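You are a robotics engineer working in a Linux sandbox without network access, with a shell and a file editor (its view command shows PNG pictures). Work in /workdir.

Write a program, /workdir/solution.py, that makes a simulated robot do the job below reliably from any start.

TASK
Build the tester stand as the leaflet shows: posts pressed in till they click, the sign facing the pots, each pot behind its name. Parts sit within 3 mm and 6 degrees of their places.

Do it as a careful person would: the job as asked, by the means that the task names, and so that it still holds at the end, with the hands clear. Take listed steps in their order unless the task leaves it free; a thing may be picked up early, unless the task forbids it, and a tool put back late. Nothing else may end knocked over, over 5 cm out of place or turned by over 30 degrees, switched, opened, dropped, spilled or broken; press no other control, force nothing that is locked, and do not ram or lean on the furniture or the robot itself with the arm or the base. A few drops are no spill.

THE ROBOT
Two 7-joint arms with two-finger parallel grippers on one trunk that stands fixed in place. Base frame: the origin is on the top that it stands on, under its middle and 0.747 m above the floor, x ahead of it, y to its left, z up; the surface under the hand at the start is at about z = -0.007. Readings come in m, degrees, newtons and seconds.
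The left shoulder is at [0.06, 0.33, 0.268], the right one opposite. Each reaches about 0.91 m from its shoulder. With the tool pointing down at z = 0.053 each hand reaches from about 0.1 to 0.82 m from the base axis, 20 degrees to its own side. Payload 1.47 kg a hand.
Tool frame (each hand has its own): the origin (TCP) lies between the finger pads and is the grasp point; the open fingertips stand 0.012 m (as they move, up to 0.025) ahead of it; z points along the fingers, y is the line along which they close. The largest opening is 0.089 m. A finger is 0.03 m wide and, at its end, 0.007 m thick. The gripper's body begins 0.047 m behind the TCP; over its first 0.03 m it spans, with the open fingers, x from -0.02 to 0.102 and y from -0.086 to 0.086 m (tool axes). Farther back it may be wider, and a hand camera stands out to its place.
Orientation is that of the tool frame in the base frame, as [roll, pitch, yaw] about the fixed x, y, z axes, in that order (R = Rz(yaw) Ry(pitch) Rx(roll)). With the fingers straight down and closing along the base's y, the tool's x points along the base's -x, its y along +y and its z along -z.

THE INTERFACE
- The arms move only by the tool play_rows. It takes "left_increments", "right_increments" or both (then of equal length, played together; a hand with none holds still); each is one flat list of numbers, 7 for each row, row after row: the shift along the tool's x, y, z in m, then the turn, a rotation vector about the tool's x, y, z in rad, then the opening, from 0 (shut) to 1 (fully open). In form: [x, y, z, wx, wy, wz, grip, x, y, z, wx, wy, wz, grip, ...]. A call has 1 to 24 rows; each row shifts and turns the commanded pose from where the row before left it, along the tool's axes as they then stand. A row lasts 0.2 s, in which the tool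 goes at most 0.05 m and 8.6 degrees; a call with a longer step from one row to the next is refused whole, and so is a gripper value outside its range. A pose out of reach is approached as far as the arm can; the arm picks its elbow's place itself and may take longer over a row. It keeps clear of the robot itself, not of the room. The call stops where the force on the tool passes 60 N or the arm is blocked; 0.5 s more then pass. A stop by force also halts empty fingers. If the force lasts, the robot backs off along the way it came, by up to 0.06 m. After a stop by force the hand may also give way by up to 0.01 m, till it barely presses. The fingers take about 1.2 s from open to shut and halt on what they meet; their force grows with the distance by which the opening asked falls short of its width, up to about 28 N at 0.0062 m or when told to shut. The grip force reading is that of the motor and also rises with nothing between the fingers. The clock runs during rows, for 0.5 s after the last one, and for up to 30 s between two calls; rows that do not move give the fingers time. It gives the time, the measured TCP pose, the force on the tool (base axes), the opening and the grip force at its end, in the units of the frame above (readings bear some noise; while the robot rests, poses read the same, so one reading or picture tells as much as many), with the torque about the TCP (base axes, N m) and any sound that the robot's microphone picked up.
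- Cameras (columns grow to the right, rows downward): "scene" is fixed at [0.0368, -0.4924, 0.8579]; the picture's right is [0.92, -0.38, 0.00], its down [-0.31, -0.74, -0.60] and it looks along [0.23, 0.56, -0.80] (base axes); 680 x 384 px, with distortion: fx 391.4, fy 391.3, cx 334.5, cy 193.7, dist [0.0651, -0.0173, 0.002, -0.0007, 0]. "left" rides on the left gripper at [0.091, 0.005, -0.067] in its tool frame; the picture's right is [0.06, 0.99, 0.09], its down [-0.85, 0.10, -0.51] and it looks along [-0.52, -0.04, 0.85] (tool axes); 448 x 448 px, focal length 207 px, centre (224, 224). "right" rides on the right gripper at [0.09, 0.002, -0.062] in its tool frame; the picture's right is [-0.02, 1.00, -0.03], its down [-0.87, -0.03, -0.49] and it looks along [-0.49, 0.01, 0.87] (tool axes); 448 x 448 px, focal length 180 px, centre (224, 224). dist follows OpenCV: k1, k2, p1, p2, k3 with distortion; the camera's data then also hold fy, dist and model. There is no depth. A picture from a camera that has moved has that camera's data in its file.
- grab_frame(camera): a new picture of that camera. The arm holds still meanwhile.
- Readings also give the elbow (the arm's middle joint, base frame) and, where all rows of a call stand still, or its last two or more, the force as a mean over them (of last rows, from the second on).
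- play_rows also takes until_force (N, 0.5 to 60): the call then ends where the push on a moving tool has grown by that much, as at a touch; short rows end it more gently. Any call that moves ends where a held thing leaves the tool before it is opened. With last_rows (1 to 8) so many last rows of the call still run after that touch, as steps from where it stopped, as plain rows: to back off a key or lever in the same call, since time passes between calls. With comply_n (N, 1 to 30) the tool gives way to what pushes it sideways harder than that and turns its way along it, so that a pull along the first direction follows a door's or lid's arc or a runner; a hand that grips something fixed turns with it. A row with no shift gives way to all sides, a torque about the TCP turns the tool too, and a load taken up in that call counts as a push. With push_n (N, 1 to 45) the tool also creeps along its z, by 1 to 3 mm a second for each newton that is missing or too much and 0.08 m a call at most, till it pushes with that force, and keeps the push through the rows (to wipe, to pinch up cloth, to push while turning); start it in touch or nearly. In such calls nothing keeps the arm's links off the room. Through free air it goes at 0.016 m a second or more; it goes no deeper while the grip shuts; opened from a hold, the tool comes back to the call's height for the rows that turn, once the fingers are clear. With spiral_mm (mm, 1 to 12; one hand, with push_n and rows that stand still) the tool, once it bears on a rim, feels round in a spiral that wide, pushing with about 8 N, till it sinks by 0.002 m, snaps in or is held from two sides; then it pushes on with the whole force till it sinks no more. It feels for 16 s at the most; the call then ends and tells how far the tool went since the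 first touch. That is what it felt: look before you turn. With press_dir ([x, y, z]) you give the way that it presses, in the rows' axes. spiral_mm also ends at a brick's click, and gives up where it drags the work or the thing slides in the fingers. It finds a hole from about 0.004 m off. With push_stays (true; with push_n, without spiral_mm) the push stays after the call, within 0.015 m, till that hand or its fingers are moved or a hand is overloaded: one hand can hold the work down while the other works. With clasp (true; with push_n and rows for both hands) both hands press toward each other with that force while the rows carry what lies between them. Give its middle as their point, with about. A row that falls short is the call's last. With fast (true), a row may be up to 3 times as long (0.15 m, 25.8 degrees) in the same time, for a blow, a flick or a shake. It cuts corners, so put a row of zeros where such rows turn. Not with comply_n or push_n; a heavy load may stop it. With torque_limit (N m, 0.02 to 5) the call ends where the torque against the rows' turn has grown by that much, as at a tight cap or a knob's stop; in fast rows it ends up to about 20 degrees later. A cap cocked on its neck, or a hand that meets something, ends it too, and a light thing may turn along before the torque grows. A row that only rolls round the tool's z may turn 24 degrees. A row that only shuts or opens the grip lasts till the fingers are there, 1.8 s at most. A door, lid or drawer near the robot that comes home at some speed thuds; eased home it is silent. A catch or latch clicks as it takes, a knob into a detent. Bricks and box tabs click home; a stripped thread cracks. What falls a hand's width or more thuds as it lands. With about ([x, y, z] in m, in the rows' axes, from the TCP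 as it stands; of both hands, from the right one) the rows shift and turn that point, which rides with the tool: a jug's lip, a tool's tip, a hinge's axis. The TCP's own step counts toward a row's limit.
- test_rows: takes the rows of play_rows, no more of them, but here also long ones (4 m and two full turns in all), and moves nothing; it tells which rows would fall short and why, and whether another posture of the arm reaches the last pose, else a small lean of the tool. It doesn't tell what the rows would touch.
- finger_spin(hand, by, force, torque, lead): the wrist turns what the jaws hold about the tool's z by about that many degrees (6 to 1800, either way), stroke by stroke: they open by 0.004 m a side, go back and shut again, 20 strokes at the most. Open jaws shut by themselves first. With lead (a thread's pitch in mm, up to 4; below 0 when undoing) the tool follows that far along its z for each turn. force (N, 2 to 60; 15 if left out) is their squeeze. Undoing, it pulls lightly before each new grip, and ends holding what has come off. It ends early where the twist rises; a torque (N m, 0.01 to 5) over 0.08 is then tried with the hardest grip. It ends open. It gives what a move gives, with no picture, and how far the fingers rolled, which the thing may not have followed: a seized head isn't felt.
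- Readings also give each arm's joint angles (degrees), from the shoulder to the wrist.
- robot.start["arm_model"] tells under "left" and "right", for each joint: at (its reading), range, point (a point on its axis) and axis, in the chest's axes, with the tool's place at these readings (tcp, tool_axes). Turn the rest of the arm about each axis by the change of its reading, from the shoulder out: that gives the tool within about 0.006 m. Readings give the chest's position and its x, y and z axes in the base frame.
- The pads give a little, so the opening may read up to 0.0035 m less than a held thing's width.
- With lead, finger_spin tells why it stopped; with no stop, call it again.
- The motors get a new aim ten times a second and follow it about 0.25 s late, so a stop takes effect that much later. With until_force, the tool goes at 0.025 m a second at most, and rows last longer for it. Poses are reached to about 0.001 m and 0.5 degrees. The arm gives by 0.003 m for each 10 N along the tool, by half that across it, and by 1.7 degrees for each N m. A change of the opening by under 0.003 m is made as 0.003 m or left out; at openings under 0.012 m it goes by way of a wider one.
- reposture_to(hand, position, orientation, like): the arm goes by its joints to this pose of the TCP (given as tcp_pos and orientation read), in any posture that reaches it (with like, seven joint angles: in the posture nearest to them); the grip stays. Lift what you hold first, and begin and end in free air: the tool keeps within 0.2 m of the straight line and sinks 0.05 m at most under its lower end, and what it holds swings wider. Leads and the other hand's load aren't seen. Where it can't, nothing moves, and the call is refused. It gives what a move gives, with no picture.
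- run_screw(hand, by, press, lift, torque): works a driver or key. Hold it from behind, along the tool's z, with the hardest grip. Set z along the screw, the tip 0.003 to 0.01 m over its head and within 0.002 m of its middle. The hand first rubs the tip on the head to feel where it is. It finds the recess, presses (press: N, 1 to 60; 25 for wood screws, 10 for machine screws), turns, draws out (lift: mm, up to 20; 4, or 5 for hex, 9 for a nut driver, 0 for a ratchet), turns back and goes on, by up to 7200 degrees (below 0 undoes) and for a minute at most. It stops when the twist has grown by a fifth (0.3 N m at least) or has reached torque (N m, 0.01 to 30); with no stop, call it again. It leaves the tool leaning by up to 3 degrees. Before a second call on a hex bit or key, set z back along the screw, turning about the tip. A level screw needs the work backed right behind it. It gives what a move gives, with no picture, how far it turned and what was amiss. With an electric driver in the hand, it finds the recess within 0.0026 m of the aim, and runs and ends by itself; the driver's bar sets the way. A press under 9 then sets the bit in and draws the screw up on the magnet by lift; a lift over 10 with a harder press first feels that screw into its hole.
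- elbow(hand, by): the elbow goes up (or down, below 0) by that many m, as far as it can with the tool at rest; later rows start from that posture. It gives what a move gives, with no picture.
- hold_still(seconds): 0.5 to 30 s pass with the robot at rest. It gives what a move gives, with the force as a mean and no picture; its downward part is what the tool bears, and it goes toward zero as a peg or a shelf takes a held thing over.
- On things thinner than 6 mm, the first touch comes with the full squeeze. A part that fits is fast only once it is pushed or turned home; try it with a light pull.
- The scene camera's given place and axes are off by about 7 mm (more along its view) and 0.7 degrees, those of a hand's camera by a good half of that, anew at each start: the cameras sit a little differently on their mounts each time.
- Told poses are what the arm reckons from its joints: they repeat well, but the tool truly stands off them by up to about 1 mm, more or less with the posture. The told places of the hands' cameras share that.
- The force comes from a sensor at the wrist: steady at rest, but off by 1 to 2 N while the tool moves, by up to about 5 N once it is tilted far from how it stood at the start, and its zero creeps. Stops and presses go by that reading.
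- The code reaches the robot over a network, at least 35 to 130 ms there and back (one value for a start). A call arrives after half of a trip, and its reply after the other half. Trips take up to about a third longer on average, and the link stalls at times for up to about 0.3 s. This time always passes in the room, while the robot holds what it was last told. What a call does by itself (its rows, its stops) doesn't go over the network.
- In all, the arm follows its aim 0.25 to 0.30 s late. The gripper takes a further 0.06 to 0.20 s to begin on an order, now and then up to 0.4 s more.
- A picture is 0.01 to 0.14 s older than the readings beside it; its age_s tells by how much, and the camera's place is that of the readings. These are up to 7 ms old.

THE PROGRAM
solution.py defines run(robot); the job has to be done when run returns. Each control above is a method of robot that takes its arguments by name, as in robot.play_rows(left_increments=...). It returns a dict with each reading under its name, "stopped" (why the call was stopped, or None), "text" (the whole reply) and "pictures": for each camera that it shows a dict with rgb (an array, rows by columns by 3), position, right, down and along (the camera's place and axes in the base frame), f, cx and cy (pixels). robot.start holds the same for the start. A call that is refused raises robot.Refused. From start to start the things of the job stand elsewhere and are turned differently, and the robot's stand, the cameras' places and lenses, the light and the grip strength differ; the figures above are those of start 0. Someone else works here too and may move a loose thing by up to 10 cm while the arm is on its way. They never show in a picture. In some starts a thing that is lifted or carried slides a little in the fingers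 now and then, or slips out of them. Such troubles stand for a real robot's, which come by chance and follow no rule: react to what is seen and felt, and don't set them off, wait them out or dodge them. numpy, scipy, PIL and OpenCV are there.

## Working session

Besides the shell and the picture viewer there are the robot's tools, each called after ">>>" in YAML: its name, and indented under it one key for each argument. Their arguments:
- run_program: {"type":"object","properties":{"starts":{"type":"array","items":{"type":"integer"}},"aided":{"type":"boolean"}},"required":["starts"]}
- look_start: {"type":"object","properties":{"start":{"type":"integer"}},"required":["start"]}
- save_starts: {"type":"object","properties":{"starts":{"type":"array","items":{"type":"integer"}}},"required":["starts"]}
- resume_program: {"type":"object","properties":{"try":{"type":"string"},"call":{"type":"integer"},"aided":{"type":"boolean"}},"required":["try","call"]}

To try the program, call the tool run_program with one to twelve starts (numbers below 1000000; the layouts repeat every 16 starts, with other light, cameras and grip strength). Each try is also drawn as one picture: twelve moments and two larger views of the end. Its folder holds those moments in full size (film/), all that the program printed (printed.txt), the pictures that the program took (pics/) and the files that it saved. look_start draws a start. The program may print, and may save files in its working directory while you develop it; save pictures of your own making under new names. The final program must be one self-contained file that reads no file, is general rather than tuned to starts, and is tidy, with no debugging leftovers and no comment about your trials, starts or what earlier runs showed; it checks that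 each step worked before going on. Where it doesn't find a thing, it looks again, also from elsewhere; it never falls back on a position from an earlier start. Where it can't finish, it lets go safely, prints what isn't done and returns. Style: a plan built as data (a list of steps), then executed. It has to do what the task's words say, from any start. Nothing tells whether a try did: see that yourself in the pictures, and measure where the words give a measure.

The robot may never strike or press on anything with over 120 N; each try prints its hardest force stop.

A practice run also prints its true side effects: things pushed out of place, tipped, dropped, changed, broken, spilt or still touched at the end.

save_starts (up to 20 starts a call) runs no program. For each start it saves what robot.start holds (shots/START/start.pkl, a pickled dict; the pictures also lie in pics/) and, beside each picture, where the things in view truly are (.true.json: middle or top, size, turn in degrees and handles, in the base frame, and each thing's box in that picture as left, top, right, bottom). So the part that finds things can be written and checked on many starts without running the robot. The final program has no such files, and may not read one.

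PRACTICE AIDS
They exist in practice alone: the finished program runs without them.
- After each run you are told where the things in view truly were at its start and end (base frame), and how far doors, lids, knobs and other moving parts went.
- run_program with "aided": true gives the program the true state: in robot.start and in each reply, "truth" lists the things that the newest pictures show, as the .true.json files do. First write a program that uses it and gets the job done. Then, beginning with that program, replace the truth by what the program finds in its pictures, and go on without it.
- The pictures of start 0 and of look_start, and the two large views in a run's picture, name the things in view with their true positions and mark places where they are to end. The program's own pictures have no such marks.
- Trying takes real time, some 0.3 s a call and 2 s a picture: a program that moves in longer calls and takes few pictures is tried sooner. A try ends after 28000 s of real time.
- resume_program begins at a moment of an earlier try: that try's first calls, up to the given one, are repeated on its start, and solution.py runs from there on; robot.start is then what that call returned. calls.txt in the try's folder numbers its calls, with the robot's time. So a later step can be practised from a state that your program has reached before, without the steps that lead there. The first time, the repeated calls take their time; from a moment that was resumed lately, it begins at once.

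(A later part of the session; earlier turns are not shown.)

```bash
cd /workdir && sed -n 274,316p src/d_job.py
```

```text
        """Whether a part that is seen at this pose sits in its place."""
        if self.seats[name].host in self.lost:
            return False
        part, off = self.parts[name], inv(self.seat_pose(name)) @ pose
        if isinstance(part, Round):
            turn = angle(off[:3, 2] * (np.sign(off[2, 2]) if part.reversible else 1), UP)
        else:
            turn = distance(np.eye(4), off)[1]
        felt = name in self.felt_home
        return norm(off[:2, 3]) < 3 * MM and abs(off[2, 3]) < (6 if felt else 3) * MM and turn < 6

    def stopovers(self, name):
        """The poses on flat spots in which a part can be left, to be gripped anew."""
        part, pose = self.things[name]
        if isinstance(part, Round):
            base, base_pose = self.things["base"]
            spots = self.flat_spots + [apply(base_pose, (0, 42 * base.k, base.half))]
            spots = [spot for spot in spots if norm(spot - place(pose)) > 0.04]
            lying = [rz(a) @ ry(90) for a in (0, 45, 90, 135)]
            ways = ([] if part.reversible else [shift(0, 0, part.half)]) + [raised(turn, part.radius) for turn in lying]
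            for way, spot in itertools.product(ways, spots[::-1]):
                if gaps(bounds(part), shift(*spot) @ way, self.cloud(name, "base")).min() > 0.01:
                    yield shift(*spot) @ way

    def site(self, name, pose):
        return Site(pose, np.vstack([self.cloud(name), self.columns]), self.table + 0.012)

    def choose(self, name, goals):
        """The arm and the grip that take a part to the first goal that allows it, and that goal's index."""
        part, pose = self.things[name]
        poses = [pose]
        if isinstance(part, Round):
            ends = [pose, pose @ rx(180)] if part.reversible else [pose]
            poses = [frame(rz(heading(end[:3, 2])) @ ry(angle(end[:3, 2], UP)), place(end)) for end in ends]
        for index, goal in enumerate(goals):
            for hand in self.hands_for(name, place(pose)):
                sources = [self.site(name, pose) for pose in poses]
                for source, pick in transfers(self.arms[hand], part, sources, self.site(name, goal)):
                    if not any((distance(pick.tool, tool) < (12, 12)).all() for tool in self.out_of_reach):
                        self.things[name] = Thing(part, source)
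                        return self.use(hand), pick, index
        raise Trouble(f"no way was found to grip the {name}")
```

```bash
cd /workdir && cat src/c_motion.py
```

```text
# ---------------------------------------------------------------- the arms

DOWN = ry(180)
UPPER_ARM, FOREARM, WRIST_OFFSET, TOOL_LENGTH = 0.298, 0.351, 0.076, 0.247
UPPER_KINK, FOREARM_KINK = 10.2, 12.7
INNER_REACH = 0.24
CEILING = 0.29
SIDE_STIFFNESS = 6.7 / MM


class Trouble(Exception):
    """A step went wrong in a way that another attempt may mend."""


def pointing(yaw, lean=0):
    """The fingers down; at yaw 0 the camera is on the robot's side, and a lean tips them away from it."""
    return rz(yaw) @ ry(-lean) @ DOWN


def tilt_and_yaw(pose):
    tilt = swing(-UP, pose[:3, 2])
    return tilt, heading((twist([0, 0, 0, *-tilt]) @ pose @ DOWN)[:3, 0])


def step_between(a, b):
    """The shift and rotation vector from pose a to pose b, in the axes of a."""
    step = inv(a) @ b
    return np.r_[place(step), Rotation.from_matrix(step[:3, :3]).as_rotvec()]


def distance(a, b):
    """How far two poses are apart, in mm and in degrees."""
    step = step_between(a, b)
    return np.array([norm(step[:3]) / MM, norm(step[3:]) / DEG])


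def dot(a, b):
    return (a * b).sum(-1, keepdims=True)


def corner(a, b, opposite):
    """The angle between the sides a and b of a triangle."""
    return np.arccos(np.clip((a * a + b * b - opposite * opposite) / (2 * a * b), -1, 1))


def bounds(part):
    return np.array([[part.cloud.min(0), part.cloud.max(0)]])


def gaps(boxes, pose, cloud):
    """box_gaps for boxes that ride on a pose; points far from all of them are passed over."""
    points = apply(inv(pose), cloud)
    near = ((points > boxes[:, 0].min(0) - 0.03) & (points < boxes[:, 1].max(0) + 0.03)).all(1)
    return box_gaps(boxes, points[near])


HAND_BODY = hand_boxes(FULL_OPENING)[10:]
Posture = namedtuple("Posture", "slew lift swivel elbow twist bend roll")


class Arm:
    """One arm. `pose` is the tool's measured pose, `aim` the commanded one, `load` what it holds."""

    def __init__(self, robot, name):
        self.robot, self.name, self.side = robot, name, 1 if name == "left" else -1
        self.shoulder = np.add(robot.start["chest position"], robot.start["arm_model"][name]["point"][0])
        self.neighbour = self.shoulder * (1, -1, 1) + grid((0, 0.035, 0.07), [0], (0, -0.06))
        self.mount, self.clicks, self.parked, self.load = np.eye(4), 0, False, None
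        self.read(robot.start)
        self.aim, self.grip = self.pose, self.opening
        self.eye = apply(inv(self.pose), robot.start["pictures"][name]["position"])

    def read(self, reply):
        def reading(key):
            return np.array(reply[f"{self.name}_{key}"], float)

        turn = Rotation.from_euler("xyz", reading("orientation"), degrees=True)
        self.pose = frame(turn.as_matrix(), reading("tcp_pos"))
        self.force, self.elbow, self.opening = reading("contact_force"), reading("elbow"), float(reading("opening"))
        self.clicks += any(word in str(reply.get("heard")) for word in ("snap", "click"))

    def view(self):
        picture = self.robot.grab_frame(camera=self.name)["pictures"][self.name]
        return View(picture, self.pose, self.opening, self.mount)

    def holds(self, part):
        return self.grip == 0 and max(0.4 * part.width, part.width - 4 * MM) < self.opening < part.width + 5 * MM

    def bearing(self, point):
        return heading(point - self.shoulder)

    def posture(self, poses):
        """The joint angles at a pose, or at each of a stack of poses, with the elbow straight up."""
        x, y, z = (poses[..., :3, k] for k in range(3))
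        flange = place(poses) - TOOL_LENGTH * z - self.shoulder
        forearm = unit(unit(flange * (1, 1, 0)) - UP)
        for _ in range(8):
            wrist = flange - WRIST_OFFSET * unit(forearm - z * dot(forearm, z))
            out, stretch = unit(wrist * (1, 1, 0)), norm(wrist, axis=-1, keepdims=True)
            lift = np.arccos(wrist[..., 2:] / stretch) - corner(UPPER_ARM, stretch, FOREARM) - UPPER_KINK * DEG
            elbow = np.pi - corner(UPPER_ARM, FOREARM, stretch) + (UPPER_KINK + FOREARM_KINK) * DEG
            forearm = unit(forearm + 3 * (out * np.sin(lift + elbow) + UP * np.cos(lift + elbow)))
        across = np.cross(UP, out)
        twist = np.arctan2(dot(z, across), dot(z, np.cross(across, forearm)))
        angles = (-self.side * np.arctan2(out[..., 1:2], out[..., :1]), lift, 0 * lift, elbow, -self.side * twist,
                  np.arccos(dot(forearm, z)), self.side * np.arctan2(dot(forearm, y), dot(forearm, x)))
        return Posture(*(a[..., 0] / DEG for a in angles))

    def crowding(self, poses):
        """By how much the hand comes too near the other arm's shoulder at each pose."""
        points = ((self.neighbour - place(poses)[..., None, :]) @ poses[..., :3, :3])[..., None, :]
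        out = np.maximum(np.maximum(HAND_BODY[:, 0] - points, points - HAND_BODY[:, 1]), 0)
        return np.maximum(0.075 - norm(out, axis=-1).min((-1, -2)), 0)

    def strain(self, poses):
        """How awkward each pose is for the arm; infinite where it is out of the question."""
        slew, _, _, elbow, twist, bend, roll = self.posture(poses)
        tilt = np.arccos(np.clip(-poses[..., 2, 2], -1, 1)) / DEG
        strain = (tilt / 50) ** 2 + tilt / 40 + abs(roll) / 600 + np.maximum(abs(roll) - 140, 0) / 20
        crowding = self.crowding(poses)
        strain += np.maximum(30 - bend, 0) / 10 + np.maximum(elbow - 176, 0) / 3 + crowding / (3 * MM)
        possible = (tilt < 96) & (abs(slew) < 110) & (45 < elbow) & (elbow < 188) & (abs(twist) < 135)
        possible &= crowding < 8 * MM
        possible &= poses[..., 2, 3] - TOOL_LENGTH * (1 + poses[..., 2, 2]) < CEILING + MM
        return np.where(possible & (bend > 12) & (abs(roll) < 168), strain, np.inf)

    def outline(self):
        """Points on the hand and the forearm as they stand."""
        wrist = apply(self.pose, (0, 0, -TOOL_LENGTH))
        forearm = wrist + span(0, 1, 0.06)[:, None, None] * (self.elbow - wrist) + 0.05 * grid(*[(-1, 1)] * 3)
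        return np.vstack([apply(self.pose, Hand(self.opening).cloud), forearm.reshape(-1, 3)])

    def outward(self, pose):
        """The pose, moved away from a shoulder if it is too near for the hand to turn there."""
        out = (place(pose) - self.shoulder) * (1, 1, 0)
        pose = shift(*unit(out) * max(0, INNER_REACH - norm(out))) @ pose
        while self.crowding(pose) > 0:
            pose = shift(0.007, 0.007 * self.side, 0) @ pose
        return pose

    def climb(self, pose, height):
        """Poses from a pose up to that height, bearing away from the other arm's shoulder."""
        path = [pose]
        for rise in np.diff(span(0, max(0, height - pose[2, 3]), 0.03)):
            path.append(raised(path[-1], rise))
            while self.crowding(path[-1]) > self.crowding(pose):
                path[-1] = shift(0, 3 * MM * self.side, 0) @ path[-1]
        return path

    def crossing(self, start, end, shares):
        """Poses on the way from one pose to another; the hand turns the way in which the wrist has room."""
        (tilt, yaw), (end_tilt, end_yaw) = tilt_and_yaw(start), tilt_and_yaw(end)
        here, there = self.posture(start), self.posture(end)
        rough = self.side * (there.roll - here.roll - there.slew + here.slew)
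        turn = rough + wrap(end_yaw - yaw - rough)
        a, b = np.r_[place(start), tilt], np.r_[place(end), end_tilt]
        return [self.outward(twist(a + (b - a) * t) @ pointing(yaw + turn * t)) for t in shares]

    def rows(self, poses):
        steps = [step_between(a, b) for a, b in zip([self.aim, *poses], poses)]
        grip = min(1.0, self.grip / FULL_OPENING)
        return {f"{self.name}_increments": [float(value) for step in steps for value in (*step, grip)]}

    def reaches(self, pose):
        return "every row is in reach" in self.robot.test_rows(**self.rows([pose]))["text"]

    def divided(self, waypoints, pace):
        """The waypoints cut into rows of at most pace mm."""
        poses = []
        for a, b in zip([self.aim, *waypoints], waypoints):
            count = int(np.ceil((distance(a, b) / (pace, 8.2)).max() - 1e-4))
            poses += [a @ twist(step_between(a, b) * (k + 1) / count) for k in range(count)]
        return poses

    def play(self, poses, **options):
        """Plays a row for each pose; gives the reason if the robot stops before the last."""
        for start in range(0, len(poses), 24):
            try:
                reply = self.robot.play_rows(**self.rows(poses[start:start + 24]), **options)
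            except self.robot.Refused as refusal:
                raise Trouble(f"a move was refused: {refusal}") from refusal
            self.read(reply)
            if reply["stopped"]:
                return reply["stopped"]
            self.aim = poses[start:start + 24][-1]
        return None

    def check_arrival(self, pose, stopped):
        miss = distance(self.pose, pose)
        self.aim = self.pose if stopped or (miss > (1.2, 0.8)).any() else pose
        if stopped or (miss > (8, 4)).any():
            raise Trouble(f"the {self.name} arm stopped: {stopped or 'it fell short'}")

    def move(self, *waypoints, pace=40):
        """Goes through free air in straight lines."""
        if any(distance(self.aim, pose).max() > 0.05 for pose in waypoints):
            self.check_arrival(waypoints[-1], self.play(self.divided(waypoints, pace) + [waypoints[-1]]))

    def swing_to(self, pose):
        """Goes through free air by the joints, which keeps the elbow up."""
        orientation = Rotation.from_matrix(pose[:3, :3]).as_euler("xyz", degrees=True)
        try:
            reply = self.robot.reposture_to(hand=self.name, position=place(pose).tolist(),
                                            orientation=orientation.tolist(), like=list(map(float, self.posture(pose))))
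        except self.robot.Refused:
            self.move(*self.crossing(self.aim, pose, (0.25, 0.5, 0.75)), pose, pace=30)
        else:
            self.read(reply)
            self.check_arrival(pose, reply["stopped"])

    def steady(self, pose):
        """Goes to a pose close by, then takes up what the joints' friction leaves over."""
        self.move(pose, pace=10)
        if (distance(self.pose, pose) > (0.3, 0.3)).any():
            self.play([self.aim @ inv(self.pose) @ pose] * 2)
        self.aim = frame(pose, (*place(pose)[:2], self.pose[2, 3]))

    def lower(self, depth, force, pace):
        """Goes straight down, but stops at a touch; tells whether it touched."""
        stopped = self.play(self.divided([raised(self.aim, -depth)], pace), until_force=force)
        if stopped or distance(self.pose, self.aim)[0] > 8:
            self.aim = raised(self.aim, self.pose[2, 3] - self.aim[2, 3])
        return bool(stopped)

    def push(self, free_force, limit):
        """Pushes down harder and harder, taking up the arm's sideways give, till it clicks or the limit is reached."""
        clicks, start = self.clicks, self.pose
        for _ in range(22):
            load = self.force - free_force
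            if self.clicks > clicks or load[2] > limit or distance(start, self.pose)[0] > 12:
                break
            aside = place(start) - place(self.pose) + load / SIDE_STIFFNESS
            self.play([shift(*aside[:2], -1.8 * MM) @ self.aim] * 2)

    def feel_round(self):
        """Lets a part that bears on a rim feel for its hole."""
        self.play([self.aim] * 6, push_n=10, spiral_mm=4, press_dir=(-self.aim[2, :3]).tolist())
        self.aim = self.pose

    def rise(self, height, pace=20):
        """Goes straight up, also out of a touch."""
        stopped = self.play(self.divided([raised(self.aim, height)], pace) + [raised(self.aim, height)])
        if stopped or (distance(self.pose, self.aim) > (1.2, 0.8)).any():
            self.aim = self.pose

    def open_to(self, width):
        if abs(width - self.grip) > MM:
            self.grip = width
            self.play([self.aim] * 2)

    def outlook(self, target, yaw, reach, lean, ahead):
        """The pose from which the camera sees the target from that far, so many degrees toward the fingers."""
        turn = pointing(yaw, lean)
        return self.outward(frame(turn, target - apply(turn, self.eye + reach * ry(-ahead)[:3, 2])))

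    def travel(self, end, cloud):
        """Goes to a pose by the lowest arch that keeps the hand and its load clear of the cloud."""
        riders = [(hand_boxes(max(self.grip, self.opening)), np.eye(4))]
        if self.load:
            riders.append((bounds(self.load.part), self.load.pose))
        best = -np.inf
        for height in span(min(self.aim[2, 3], end[2, 3], CEILING), CEILING, 0.012):
            up, down = self.climb(self.aim, height), self.climb(end, height)[::-1]
            across = self.crossing(self.outward(up[-1]), self.outward(down[0]), span(0, 1, 0.04))
            room = min(gaps(boxes, pose @ seat, cloud).min()
                       for pose in (up[-1], *across, down[0]) for boxes, seat in riders)
            if room > best:
                best, arch = room, (up, across[0], across[-1], down)
            if room > 0.02:
                break
        up, a, b, down = arch
        legs = max(1, norm(place(b) - place(a)) / 0.14, angle(a[:3, 2], b[:3, 2]) / 25)
        self.parked = False
        self.move(*up, a, pace=30)
        for pose in self.crossing(a, b, span(0, 1, 1 / legs)[1:]):
            self.swing_to(pose)
        self.move(*down, pace=30)


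# ---------------------------------------------------------------- choosing grips

PAD_MIDDLE = 14 * MM
PAD_CORNERS = np.array([(11, 14), (16, 10.5)]) * MM
Site = namedtuple("Site", "pose cloud floor")
Option = namedtuple("Option", "cost tool opening")


def ways_to_hold(part, sideways):
    """Ways to hold a part: a cost, and the tool's pose in the part's frame.

    A hold for a round part on its side puts the pads' lowest corner past the part's axis, at so
    many mm along it.
    """
    pads = []
    if sideways:
        for (along, cost), lean, (floor, more) in itertools.product(
                part.corners_mm, (35, 42, 50, 58, 65, 72, 80, 90), ((2.5 * MM, 0), (7.5 * MM, 1.2))):
            across, down = (PAD_CORNERS @ ry(lean)[::2, ::2].T * (1, -1)).T
            low = across.argmax()
            pads.append((cost + more, 0, across[low] - part.width / 2 + floor, along * part.k - down[low], lean))
    else:
        for (rank, tips), along, lean in itertools.product(enumerate(part.tips_mm), part.along_mm, (0, 8, 16, 24)):
            height = tips * part.k + (PAD_CORNERS @ (np.sin(lean * DEG), np.cos(lean * DEG))).max()
            pads.append((0.5 * rank + abs(along) / 60, along * part.k, 0, height, lean))
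    for cost, along, aside, height, lean in pads:
        for way, spin in itertools.product((1, -1) if lean else (1,), (0,) if len(part.same) > 1 else (0, 180)):
            pad = shift(along, 0, height) @ rz(spin) @ shift(way * max(0, aside), 0, 0) @ ry(way * lean)
            for flip in (0, 180) if sideways and not part.reversible else (0,):
                yield cost, rx(flip) @ pad @ DOWN @ shift(0, 0, PAD_MIDDLE - fingertip(part.width))


def options(arm, part, hold, site, plays):
    """The ways in which the hand can have a part at a site in that hold, best first."""
    part_poses = site.pose @ part.same
    tools = part_poses @ hold
    costs = np.where(abs(tools[:, 2, 1]) < (0.08 if abs(site.pose[2, 2]) < 0.5 else 0.3), arm.strain(tools), np.inf)
    found = []
    for index in np.flatnonzero(costs < np.inf):
        tool, rated = tools[index], []
        if gaps(hand_boxes(part.width)[:2], tool, site.cloud).min() < -MM:
            continue
        for play in plays:
            boxes = hand_boxes(part.width + 2 * play)
            room = gaps(boxes, tool, site.cloud)
            body = min(room[FINGER_BOXES:].min(), gaps(boxes[10:], hold, part.cloud).min() + 4 * MM,
                       apply(tool, box_corners(boxes[FINGER_BOXES:]))[:, 2].min() - site.floor)
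            fingers = room[:FINGER_BOXES].min()
            if fingers > 0.7 * MM and body > 4 * MM:
                cramp = max(0, 1 - fingers / 0.007) + max(0, 1 - body / 0.02) + 0.4 * (1 - play / plays[0])
                rated.append(Option(costs[index] + 2.5 * cramp, tool, part.width + 2 * play))
                if cramp == 0:
                    break
        found += sorted(rated, key=lambda option: option.cost)[:1]
    return sorted(found, key=lambda option: option.cost)


def transfers(arm, part, sources, target):
    """The options (each with its source's pose) for taking a part so that it can be set down at the target."""
    pairs = []
    for source in sources:
        sideways = isinstance(part, Round) and min(abs(source.pose[2, 2]), abs(target.pose[2, 2])) < 0.6
        for cost, hold in sorted(ways_to_hold(part, sideways), key=lambda entry: entry[0]):
            least = cost + sum(arm.strain(site.pose @ part.same @ hold).min() for site in (source, target))
            if least < min([20] + [pair[0] + 1 for pair in pairs]):
                picks = options(arm, part, hold, source, (8 * MM, 5 * MM, 3 * MM))[:4]
                puts = options(arm, part, hold, target, (3.5 * MM,))[:1] if picks else []
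                pairs += [(cost + pick.cost + put.cost, source.pose, pick) for pick in picks for put in puts]
    return [pair[1:] for pair in sorted(pairs, key=lambda pair: pair[0])]


def level_grip(part, goal, held, tool):
    """The tool's pose that has a held part at its goal; for a round part, the one nearest to `tool`."""
    if isinstance(part, Round):
        goal = frame(aligned(tool @ held, 2, goal[:3, 2]), place(goal))
    return goal @ inv(held)
```

```bash
cd /workdir && cat src/b_vision.py
```

```text
# ---------------------------------------------------------------- pictures

def sample(image, pixels, how=cv2.INTER_LINEAR):
    where = np.ascontiguousarray(pixels, np.float32).reshape(len(pixels), -1, 2)
    return cv2.remap(image, where, None, how).reshape(pixels.shape[:-1] + image.shape[2:])


class View:
    """A picture of a hand camera; `mount` corrects the camera's told pose."""

    def __init__(self, picture, tool, opening, mount):
        self.image = cv2.GaussianBlur(np.asarray(picture["rgb"], np.float32), (0, 0), 0.7)
        axes = np.c_[picture["right"], picture["down"], picture["along"]]
        self.told = frame(Rotation.from_matrix(axes).as_matrix(), picture["position"])
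        self.focal, self.centre = picture["f"], np.array([picture["cx"], picture["cy"]]) - 0.5
        self.tool, self.opening = tool, opening
        self.masks, self.screens = {}, []
        self.remount(mount)

    def remount(self, mount):
        self.camera = self.told @ mount
        self.inverse, self.eye = inv(self.camera), place(self.camera)
        free = np.zeros(self.image.shape[:2], np.uint8)
        free[3:-3, 3:-3] = 1
        self.inside = free > 0
        self.hand = hand_boxes(self.opening)[:11]
        for box in self.hand + np.array([[-MM], [MM]]):
            outline = np.clip(self.pixels(apply(self.tool, box_corners([box]))), -3000, 3000)
            cv2.fillConvexPoly(free, cv2.convexHull(outline.round().astype(np.int32)), 0)
        self.free = free > 0

    def lens(self, points):
        return self.focal * points[..., :2] / np.maximum(points[..., 2:], MM) + self.centre

    def pixels(self, points):
        return self.lens(apply(self.inverse, points))

    def on_level(self, pixels, z):
        """Where the rays through the pixels meet the height z."""
        rays = np.c_[(pixels - self.centre) / self.focal, np.ones(len(pixels))] @ self.camera[:3, :3].T
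        return self.eye + rays * (z - self.eye[2]) / np.minimum(rays[:, 2:], -1e-3)

    def index(self, pixels):
        rows, columns = self.free.shape
        return (np.clip(pixels[..., 1] + 0.5, 0, rows - 1).astype(int),
                np.clip(pixels[..., 0] + 0.5, 0, columns - 1).astype(int))

    @cached_property
    def hsv(self):
        hsv = cv2.cvtColor(self.image / 255, cv2.COLOR_RGB2HSV)
        hsv[..., 0] = (hsv[..., 0] + 25) % 360 - 25
        return hsv

    def mask(self, tint):
        if tint not in self.masks:
            low, high = np.array(tint).T
            mask = cv2.medianBlur(((self.hsv - low) % 360 <= high - low + 1e-3).all(2).astype(np.uint8), 3)
            self.masks[tint] = cv2.morphologyEx(mask, cv2.MORPH_CLOSE, np.ones((5, 5))) > 0
        return self.masks[tint]

    def tinted(self, tint, points, others):
        """For those of the points that are in sight: whether the picture has the tint there."""
        at = self.index(self.pixels(points))
        return self.mask(tint)[at][self.free[at] & self.sees(points, others)]

    @cached_property
    def contrast(self):
        """How much each pixel stands out from its wider surroundings."""
        around = cv2.medianBlur(self.image.astype(np.uint8), 61)
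        return norm(self.image - around, axis=2) / (20 + around.mean(2))

    @cached_property
    def edge_distance(self):
        """For each of eight directions, each pixel's distance from an edge that runs across it."""
        image = cv2.GaussianBlur(self.image, (0, 0), 0.6)
        gx, gy = cv2.Sobel(image, -1, 1, 0) / 8, cv2.Sobel(image, -1, 0, 1) / 8
        xx, xy, yy = (gx * gx).sum(2), (gx * gy).sum(2), (gy * gy).sum(2)
        turn = 0.5 * np.arctan2(2 * xy, xx - yy)
        steep = 1000 * np.sqrt(xx + yy) / (20 + image.mean(2))
        edges = cv2.Canny((steep * np.cos(turn)).astype(np.int16), (steep * np.sin(turn)).astype(np.int16),
                          28, 55, L2gradient=True) > 0
        return np.stack([cv2.distanceTransform((~edges | (abs(np.sin(turn - k * np.pi / 8)) > 0.38)).astype(np.uint8),
                                               cv2.DIST_L2, 3) for k in range(8)])

    def nearness(self, poses, edges, tolerance, before_hand=False):
        """For each pose, how near the edges come to edges of the picture (0 to 1)."""
        scores = [np.zeros(0)]
        for start in range(0, len(poses), 2000):
            stack = self.inverse @ poses[start:start + 2000]
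            pixels = self.lens(apply(stack, edges[:, :3]))
            along = self.lens(apply(stack, edges[:, :3] + 1e-4 * edges[:, 3:])) - pixels
            k = np.round(np.arctan2(along[..., 0], -along[..., 1]) * 8 / np.pi).astype(int) % 8
            at = self.index(pixels)
            near = 1 / (1 + (self.edge_distance[(k, *at)] / tolerance) ** 2)
            scores.append(np.where((self.inside if before_hand else self.free)[at], near, 0.35).mean(1))
        return np.concatenate(scores)

    def sees(self, points, others=()):
        """Which points are in the picture, behind neither the hand nor the other things."""
        back = inv(self.tool)
        seen = self.inside[self.index(self.pixels(points))]
        seen &= ~boxes_hide(self.hand, apply(back, self.eye), apply(back, points + MM * unit(self.eye - points)))
        for part, pose in (*others, *self.screens):
            back = inv(pose)
            seen &= ~part.hides(apply(back, self.eye), apply(back, points + 4 * MM * unit(self.eye - points)))
        return seen

    def match(self, pose, edges, reach):
        """For each edge: the likeliest edge of the picture within reach pixels across it."""
        pixels = self.pixels(apply(pose, edges[:, :3]))
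        along = unit(self.pixels(apply(pose, edges[:, :3] + 1e-4 * edges[:, 3:])) - pixels)
        across = np.c_[-along[:, 1], along[:, 0]]
        steps = np.arange(-reach - 1, reach + 1.01, 0.5)
        where = pixels[:, None] + across[:, None] * steps[:, None]
        strips = [sample(self.image, where + along[:, None] * k) for k in (-1, 0, 1)]
        colours = sum(strips) / 3
        light = 20 + colours.mean((1, 2))[:, None]
        steep = norm(colours[:, 2:] - colours[:, :-2], axis=2) / light
        askew = norm(strips[2] - strips[0], axis=2)[:, 2:-2] / (2 * light)
        middle, steps = steep[:, 1:-1], steps[2:-2]
        peak = (middle >= steep[:, 2:]) & (middle > steep[:, :-2]) & self.inside[self.index(where[:, 2:-2])]
        rows, best = np.arange(len(edges)), np.argmax(np.sqrt(middle) * peak * np.exp(-0.5 * (steps / reach) ** 2), 1)
        a, b, c = (steep[rows, best + k] for k in range(3))
        offset = steps[best] + 0.5 * np.clip(0.5 * (a - c) / np.minimum(a - 2 * b + c, -1e-9), -1, 1)
        square = np.clip(2 - askew[rows, best] / (0.3 * b + 1e-9), 0, 1)
        weight = np.clip((b - 0.02) / 0.05, 0, 1) * peak[rows, best] * square
        return Match(edges[:, :3], pixels + across * offset[:, None], across, offset, weight)


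Match = namedtuple("Match", "points pixels across offset weight")
Found = namedtuple("Found", "score pose")
LIKELY, FAIR, CREDIBLE, SURE = 0.48, 0.58, 0.65, 0.75


# ---------------------------------------------------------------- fitting a part to pictures

def edges_in_view(part, pose, view, others):
    edges = part.edges(apply(inv(pose), view.eye))
    seen = view.sees(apply(pose, edges[:, :3]), others)
    return edges[seen], seen.mean()


def fit(part, pose, views, leeway, others=(), reaches=(5, 4, 3, 2, 2), axes=None):
    """Draws a pose onto the pictures' edges.

    leeway holds how far it may be off in each of six ways (mm, degrees), about the part's middle
    and along the given axes, else along those of the room.
    """
    pivot = frame(np.eye(3) if axes is None else axes, place(pose))
    rest, x = inv(pivot) @ pose, np.zeros(6)
    stiffness = (np.array(leeway) * np.repeat([MM, DEG], 3)) ** -2.0
    for reach in reaches:
        pose = pivot @ twist(x) @ rest
        seen = [(view, edges_in_view(part, pose, view, others)[0]) for view in views]
        matches = [(view, view.match(pose, edges, reach)) for view, edges in seen if len(edges) > 5]
        if not matches:
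            break

        def misses(x):
            moved = pivot @ twist(x) @ rest
            return np.concatenate([((view.pixels(apply(moved, m.points)) - m.pixels) * m.across).sum(1)
                                   for view, m in matches])

        miss = misses(x)
        slope = np.stack([(misses(x + 1e-5 * e) - miss) / 1e-5 for e in np.eye(6)], 1)
        for _ in range(3):
            weight = np.concatenate([m.weight for _, m in matches]) / (1 + (2 * miss / reach) ** 2) ** 2
            step = np.linalg.solve(slope.T @ (slope * weight[:, None]) + np.diag(stiffness),
                                   slope.T @ (weight * miss) + stiffness * x)
            x, miss = x - step, miss - slope @ step
    return pivot @ twist(x) @ rest


def agreement(part, pose, view, others=(), within=1.1, by_colour=True):
    """How well a picture bears a pose out (0 to 1), and what share of the part it shows.

    Colour is no guide close to the fingers, where the glossy parts are seen at a slant.
    """
    edges, share = edges_in_view(part, pose, view, others)
    if len(edges) < 10:
        return 0.0, 0.0
    match = view.match(pose, edges, 2)
    score = np.mean(match.weight * (abs(match.offset) < within))
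    if by_colour:
        tinted, bare = (view.tinted(part.tint, apply(pose, points), others)
                        for points in part.patches(apply(inv(pose), view.eye)))
        for right in [tinted] if pose[2, 2] > 0.9 else [tinted, ~bare]:
            score *= min(1, (right.sum() + 0.5) / (len(right) + 0.5) / 0.7)
    return float(score), share


def judge(part, pose, views, others=(), by_colour=True):
    """The agreement over several pictures; a part that few of them show counts less."""
    scores, shares = np.array([agreement(part, pose, view, others, by_colour=by_colour) for view in views]).T
    return Found(float(scores @ shares / max(shares.sum(), 0.6 * min(len(views), 2))), pose)


def nearness(part, poses, view, tolerance=2.5, count=50):
    """View.nearness for a part, whose outline depends on the side that it is seen from."""
    eyes = ((view.eye - place(poses))[:, None] @ poses[:, :3, :3])[:, 0]
    if isinstance(part, Round):
        spins = np.tile(np.eye(4), (len(poses), 1, 1))
        x, y = unit(eyes[:, :2] + 1e-9).T
        spins[:, 0, 0], spins[:, 0, 1], spins[:, 1, 0], spins[:, 1, 1] = x, -y, y, x
        poses, eyes = poses @ spins, np.c_[norm(eyes[:, :2], axis=1), 0 * x, eyes[:, 2]]
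        sides = np.round(np.arctan2(eyes[:, 2], eyes[:, 0]) / (10 * DEG))
    else:
        sides = (eyes > 0) @ (1, 2, 4)
    scores = np.zeros(len(poses))
    for side in np.unique(sides):
        edges = part.edges(eyes[sides == side].mean(0))
        scores[sides == side] = view.nearness(poses[sides == side], edges[::max(1, len(edges) // count)], tolerance)
    return scores


def peaks(poses, scores, count, apart):
    """The best poses, no two of them closer together than apart."""
    best = []
    while len(best) < count and len(poses):
        best.append(poses[scores.argmax()].copy())
        far = norm(place(poses) - place(best[-1]), axis=1) > apart
        poses, scores = poses[far], scores[far]
    return best


def coloured(tint, points, views):
    """For each row of points: in how many pictures they show, and what share has the tint there."""
    shown = right = 0
    for view in views:
        at = view.index(view.pixels(points))
        shown, right = shown + view.free[at].mean(1), right + (view.free[at] & view.mask(tint)[at]).mean(1)
    return shown, right / np.maximum(shown, 1e-6)


def resting_ways(part):
    """The ways in which a part may rest: its turns, and the height of its middle over its foot."""
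    if isinstance(part, Round):
        lying = [rz(a) @ ry(90) for a in range(0, 180 if part.reversible else 360, 12)]
        ways = [([np.eye(4)], part.half), (lying, part.radius)]
        return ways if part.reversible else ways + [([rx(180)], part.half)]
    if isinstance(part, Sign):
        return [([rz(a) for a in range(0, 180, 4)], part.half),
                ([rz(a) @ rx(90) for a in range(0, 360, 5)], part.width / 2)]
    return [([rz(a) for a in range(0, 90, 10)], part.half)]


def guesses_by_tint(part, views, spots, table):
    """Likely poses over the spots, for each way of resting in turn."""
    for turns, height in resting_ways(part):
        turns = [shift(*apply(turn, part.skin.mean(0)) * (-1, -1, 0)) @ turn for turn in turns]
        origins = np.vstack([np.c_[spots, np.full(len(spots), table + height + k * MM)] for k in (3, 10, 18)])
        around = apply(turns[0], part.skin) if len(turns) == 1 else grid((-4, 0, 4), (-4, 0, 4), [0]) * MM
        shown, share = coloured(part.tint, origins[:, None] + around, views)
        origins = origins[(shown > 1.2) & (share > 0.15)]
        contrast = np.sort([view.contrast[view.index(view.pixels(origins))] for view in views], axis=0)[:2].sum(0)
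        poses = spread(turns, origins[np.argsort(-contrast)[:200000 // len(turns)]])
        least = 0.15 if turns[0][2, 2] < -0.5 else 0.65
        poses = np.vstack([some[coloured(part.tint, apply(some, part.skin), views)[1] > least]
                           for some in np.array_split(poses, 20)])
        if len(poses):
            yield peaks(poses, sum(nearness(part, poses, view, count=30) for view in views), 10, 8 * MM)


def shelf_guesses(part, views, spots, table):
    """Likely poses of the shelf: laid every way round the circles that may be its big hole."""
    x, _, radius = np.array(part.holes_mm[0]) * part.k
    turns = [rz(a) @ ry(b) @ shift(-x, 0, -part.half) for a in range(0, 360, 2) for b in (-7, 0, 7)]
    circles = spread([np.eye(4)], np.vstack([np.c_[spots, np.full(len(spots), table + k * MM)] for k in (15, 23, 31, 39)]))
    scores = sum(view.nearness(circles, ring(0, 0, 0, radius)[::3], 2.5) for view in views)
    poses = spread(turns, place(np.array(peaks(circles, scores, 24, 7 * MM))))
    yield peaks(poses, sum(nearness(part, poses, view, 3, 80) for view in views), 5, 6 * MM)


def overlap(a, b):
    """Whether two things take up much the same room."""
    apart = norm(apply(a.pose, a.part.core)[:, None] - apply(b.pose, b.part.core), axis=2).min()
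    return apart < max(0.35 * (a.part.width + b.part.width), 0.012)


def settle(part, pose, views, others, reaches=(6, 4, 3)):
    """Fits a resting part: level if the pictures allow, since most things rest so, else tilted."""
    axis = np.argmax(abs(pose[2, :3]))
    level = aligned(pose, axis, UP * np.sign(pose[2, axis]))
    level = fit(part, level, views, (8, 8, 8, 0.01, 0.01, 8), others, reaches + (2,))
    tilted = fit(part, pose, views, (8, 8, 8, 4, 4, 8), others, reaches + (3, 2, 2))
    if angle(tilted[:3, axis], level[:3, axis]) > 5:
        tilted = fit(part, tilted, views, (8, 8, 8, 8, 8, 8), others, (5, 4, 3, 2, 2))
    level, tilted = judge(part, level, views, others), judge(part, tilted, views, others)
    return tilted if tilted.score > level.score + (0.08 if isinstance(part, Round) and axis == 2 else 0.03) else level


def search(part, views, spots, table, others=(), wanted=1):
    """The poses in which the pictures show the part over any of the spots, best first."""
    taken = [thing for thing in others if isinstance(thing.part, Round) and not isinstance(part, Holder)]
    if isinstance(part, Round):
        for thing in taken:
            spots = spots[norm(spots - place(thing.pose)[:2], axis=1) > thing.part.radius]
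    found = []
    for guesses in (shelf_guesses if isinstance(part, Shelf) else guesses_by_tint)(part, views, spots, table):
        found += [settle(part, pose, views, others) for pose in guesses]
        found = sorted((f for f in found if f.score > LIKELY and f.pose[2, 3] > table),
                       key=lambda f: 0.1 * (f.pose[2, 2] < -0.5) - f.score)
        found = [f for i, f in enumerate(found) if not any(
            overlap(thing, Thing(part, f.pose)) for thing in taken + [Thing(part, g.pose) for g in found[:i]])]
        if sum(f.score > SURE for f in found) >= wanted:
            break
    return found


def centred(part, held):
    """A part's pose in the tool frame, once the flat pads have squared it up between them."""
    if isinstance(part, Round):
        turn = swing(held[:3, 2], held[:3, 2] * (1, 0, 1))
    else:
        turn = swing(held[:3, 1], held[:3, 1] * (0, 1, 0))
    held = frame(twist([0, 0, 0, *turn]) @ held, place(held))
    return shift(0, -held[1, 3], 0) @ held


def support(part, tool, held, views):
    """How well pictures bear out a held part's pose; an edge counts as far as a slide would move it."""
    pose, right, total = tool @ held, 0, 3
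    for view in views:
        edges = edges_in_view(part, pose, view, ())[0]
        if len(edges) > 5:
            match, points = view.match(pose, edges, 2), apply(pose, edges[:, :3])
            moves = [view.pixels(points + MM * tool[:3, axis]) - view.pixels(points) for axis in (0, 2)]
            weight = np.minimum(1, sum((move * match.across).sum(1) ** 2 for move in moves))
            right, total = right + weight @ (match.weight * (abs(match.offset) < 1.1)), total + weight.sum()
    return right / total


def fit_held(part, tool, held, views, leeway):
    """Fits a held part, which can only slide and turn along the pads; gives its pose in the tool frame."""
    pose = fit(part, tool @ held, views, (leeway, 0.3, leeway, 0.2, 1.5 * leeway, 0.2), (), (3, 3, 2, 2), tool)
    held = inv(tool) @ pose
    return Found(support(part, tool, held, views), held)


def find_held(part, tool, held, views):
    """Like fit_held, for a part that may have slid far."""
    pad = shift(0, 0, 0.01)
    slides = spread([pad @ ry(a) @ inv(pad) for a in range(-24, 25, 3)], grid(span(-16, 16, 1.6), [0], span(-16, 16, 1.6)) * MM)
    scores = -2 * norm(place(slides), axis=1) - 0.1 * abs(slides[:, 0, 2])
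    for view in views:
        edges = edges_in_view(part, tool @ held, view, ())[0]
        if len(edges) > 10:
            scores += view.nearness(tool @ slides @ held, edges[::1 + len(edges) // 120], 2.5, True)
    finds = [fit_held(part, tool, pose, views, 2) for pose in [held, *peaks(slides @ held, scores, 6, 3 * MM)]]
    return max(finds, key=lambda f: f.score - min(0.06, 0.008 * distance(f.pose, held).sum()))


def find_leaflet(views, table):
    """The leaflet: where the pictures are whiter inside its outline than outside."""
    poses = spread([rz(a) for a in range(-110, -69, 4)], grid(span(0.3, 0.6, 0.01), span(-0.3, 0.5, 0.02), [table]))
    foot = [leaflet_points(span(-0.45, 0.45, 0.06), [up]) for up in (0.03, -0.03)]
    sides = [leaflet_points((-out, out), span(0.05, 0.4, 0.05)) for out in (0.45, 0.55)]
    score = 0
    for view, (inner, outer) in itertools.product(views, (foot, sides)):
        inner, outer = (view.index(view.pixels(apply(poses, points))) for points in (inner, outer))
        white = view.image.min(2)
        score = score + (np.minimum(white[inner] - white[outer], 100) * view.free[inner] * view.free[outer]).mean(1)
    return Thing(Obstacle(leaflet_points(span(-0.6, 0.6, 0.04), span(0, 1, 0.04))), poses[score.argmax()])


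def find_rim(views, middle, level):
    """The rim of the small parts' tray: the outline of what all pictures show in its colour."""
    spots = grid(*[span(-0.2, 0.2, 2 * MM)] * 2, [level]) + (*middle[:2], 0)
    shown, share = coloured(TEAL, spots[:, None], views)
    inside = cv2.morphologyEx(((shown > 1) & (share > 0.9)).astype(np.uint8).reshape(201, 201),
                              cv2.MORPH_OPEN, np.ones((3, 3))).ravel() > 0
    if inside.sum() < 1000:
        return Thing(Obstacle(np.zeros((0, 3))), np.eye(4))
    (x, y), (a, b), turn = cv2.minAreaRect((spots[inside, :2] / MM).astype(np.float32))
    rim = np.vstack([rectangle(0, 0, 0, (a / 2 - inset) * MM, (b / 2 - inset) * MM) for inset in (0, 3)])
    return Thing(Obstacle(rim[:, :3]), shift(x * MM, y * MM, level) @ rz(turn))


# ---------------------------------------------------------------- the base and the cameras

def find_base(view, base, level, sizes):
    """The base in one picture, sought from its green name. Its distance goes with its size."""
    count, labels, stats, _ = cv2.connectedComponentsWithStats(view.mask(GREEN).astype(np.uint8))
    poses = []
    for label in 1 + np.argsort(-stats[1:, cv2.CC_STAT_AREA])[:5]:
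        points = view.on_level(np.argwhere(labels == label)[:, ::-1], level)
        (x, y), (a, b), turn = cv2.minAreaRect((points[:, :2] / MM).astype(np.float32))
        if 45 < max(a, b) < 95 and 10 < min(a, b) < 32:
            turns = [rz(turn + 90 * (a < b) + flip + more) @ shift(-p * base.k, -q * base.k, -base.half)
                     for flip in (0, 180) for more in range(-8, 9) for p, q, _, _ in base.prints_mm]
            poses.append(spread(turns, view.eye + (np.array([x * MM, y * MM, level]) - view.eye) / sizes[:, None]))
    if not poses:
        return Found(0.0, None)
    poses = np.vstack(poses)
    found = []
    for pose in peaks(poses, nearness(base, poses, view, 3, 150), 3, 4 * MM):
        pose = fit(base, pose, [view], (20, 20, 20, 0.1, 0.1, 3), reaches=(8, 6, 5, 4))
        pose = fit(base, pose, [view], (20, 20, 20, 2, 2, 2), reaches=(4, 3, 2, 2))
        found.append(judge(base, pose, [view]))
    return max(found, key=lambda f: f.score)


Calibration = namedtuple("Calibration", "mount pose scale misfit")


def solve_mount(sightings, scale=None):
    """A camera's mount, the base's pose and (unless given) the kit's scale, from pictures of the base."""
    views = [view for view, _ in sightings]
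    points = [edges_in_view(Base(1), pose, view, ())[0][:, :3] for view, pose in sightings]
    pixels = [view.pixels(apply(pose, p)) for (view, pose), p in zip(sightings, points)]

    def misses(x):
        stand = shift(*x[6:9]) @ rz(x[9])
        return np.concatenate([(view.lens(apply(inv(view.told @ twist(x)) @ stand, p * (scale or x[10]))) - q).ravel()
                               for view, p, q in zip(views, points, pixels)])

    pose = sightings[0][1]
    result = least_squares(misses, np.r_[np.zeros(6), place(pose), heading(pose[:3, 0]), 1], method="lm")
    x = result.x
    return Calibration(twist(x), shift(*x[6:9]) @ rz(x[9]), scale or x[10], np.sqrt(np.mean(result.fun ** 2)))


def refit_sightings(sightings):
    """Each picture's own pose of the base, begun from where the clearest pictures agree on it."""
    mount, stand, scale, _ = solve_mount([(view, found.pose) for view, found in sightings if found.score > 0.9])
    for view, _ in sightings:
        seen = inv(view.told @ mount) @ stand
        found = judge(Base(1), fit(Base(1), view.told @ frame(seen, place(seen) / scale), [view],
                                   (20, 20, 20, 2, 2, 2), reaches=(3, 2, 2)), [view])
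        if found.score > SURE:
            yield view, found.pose
```

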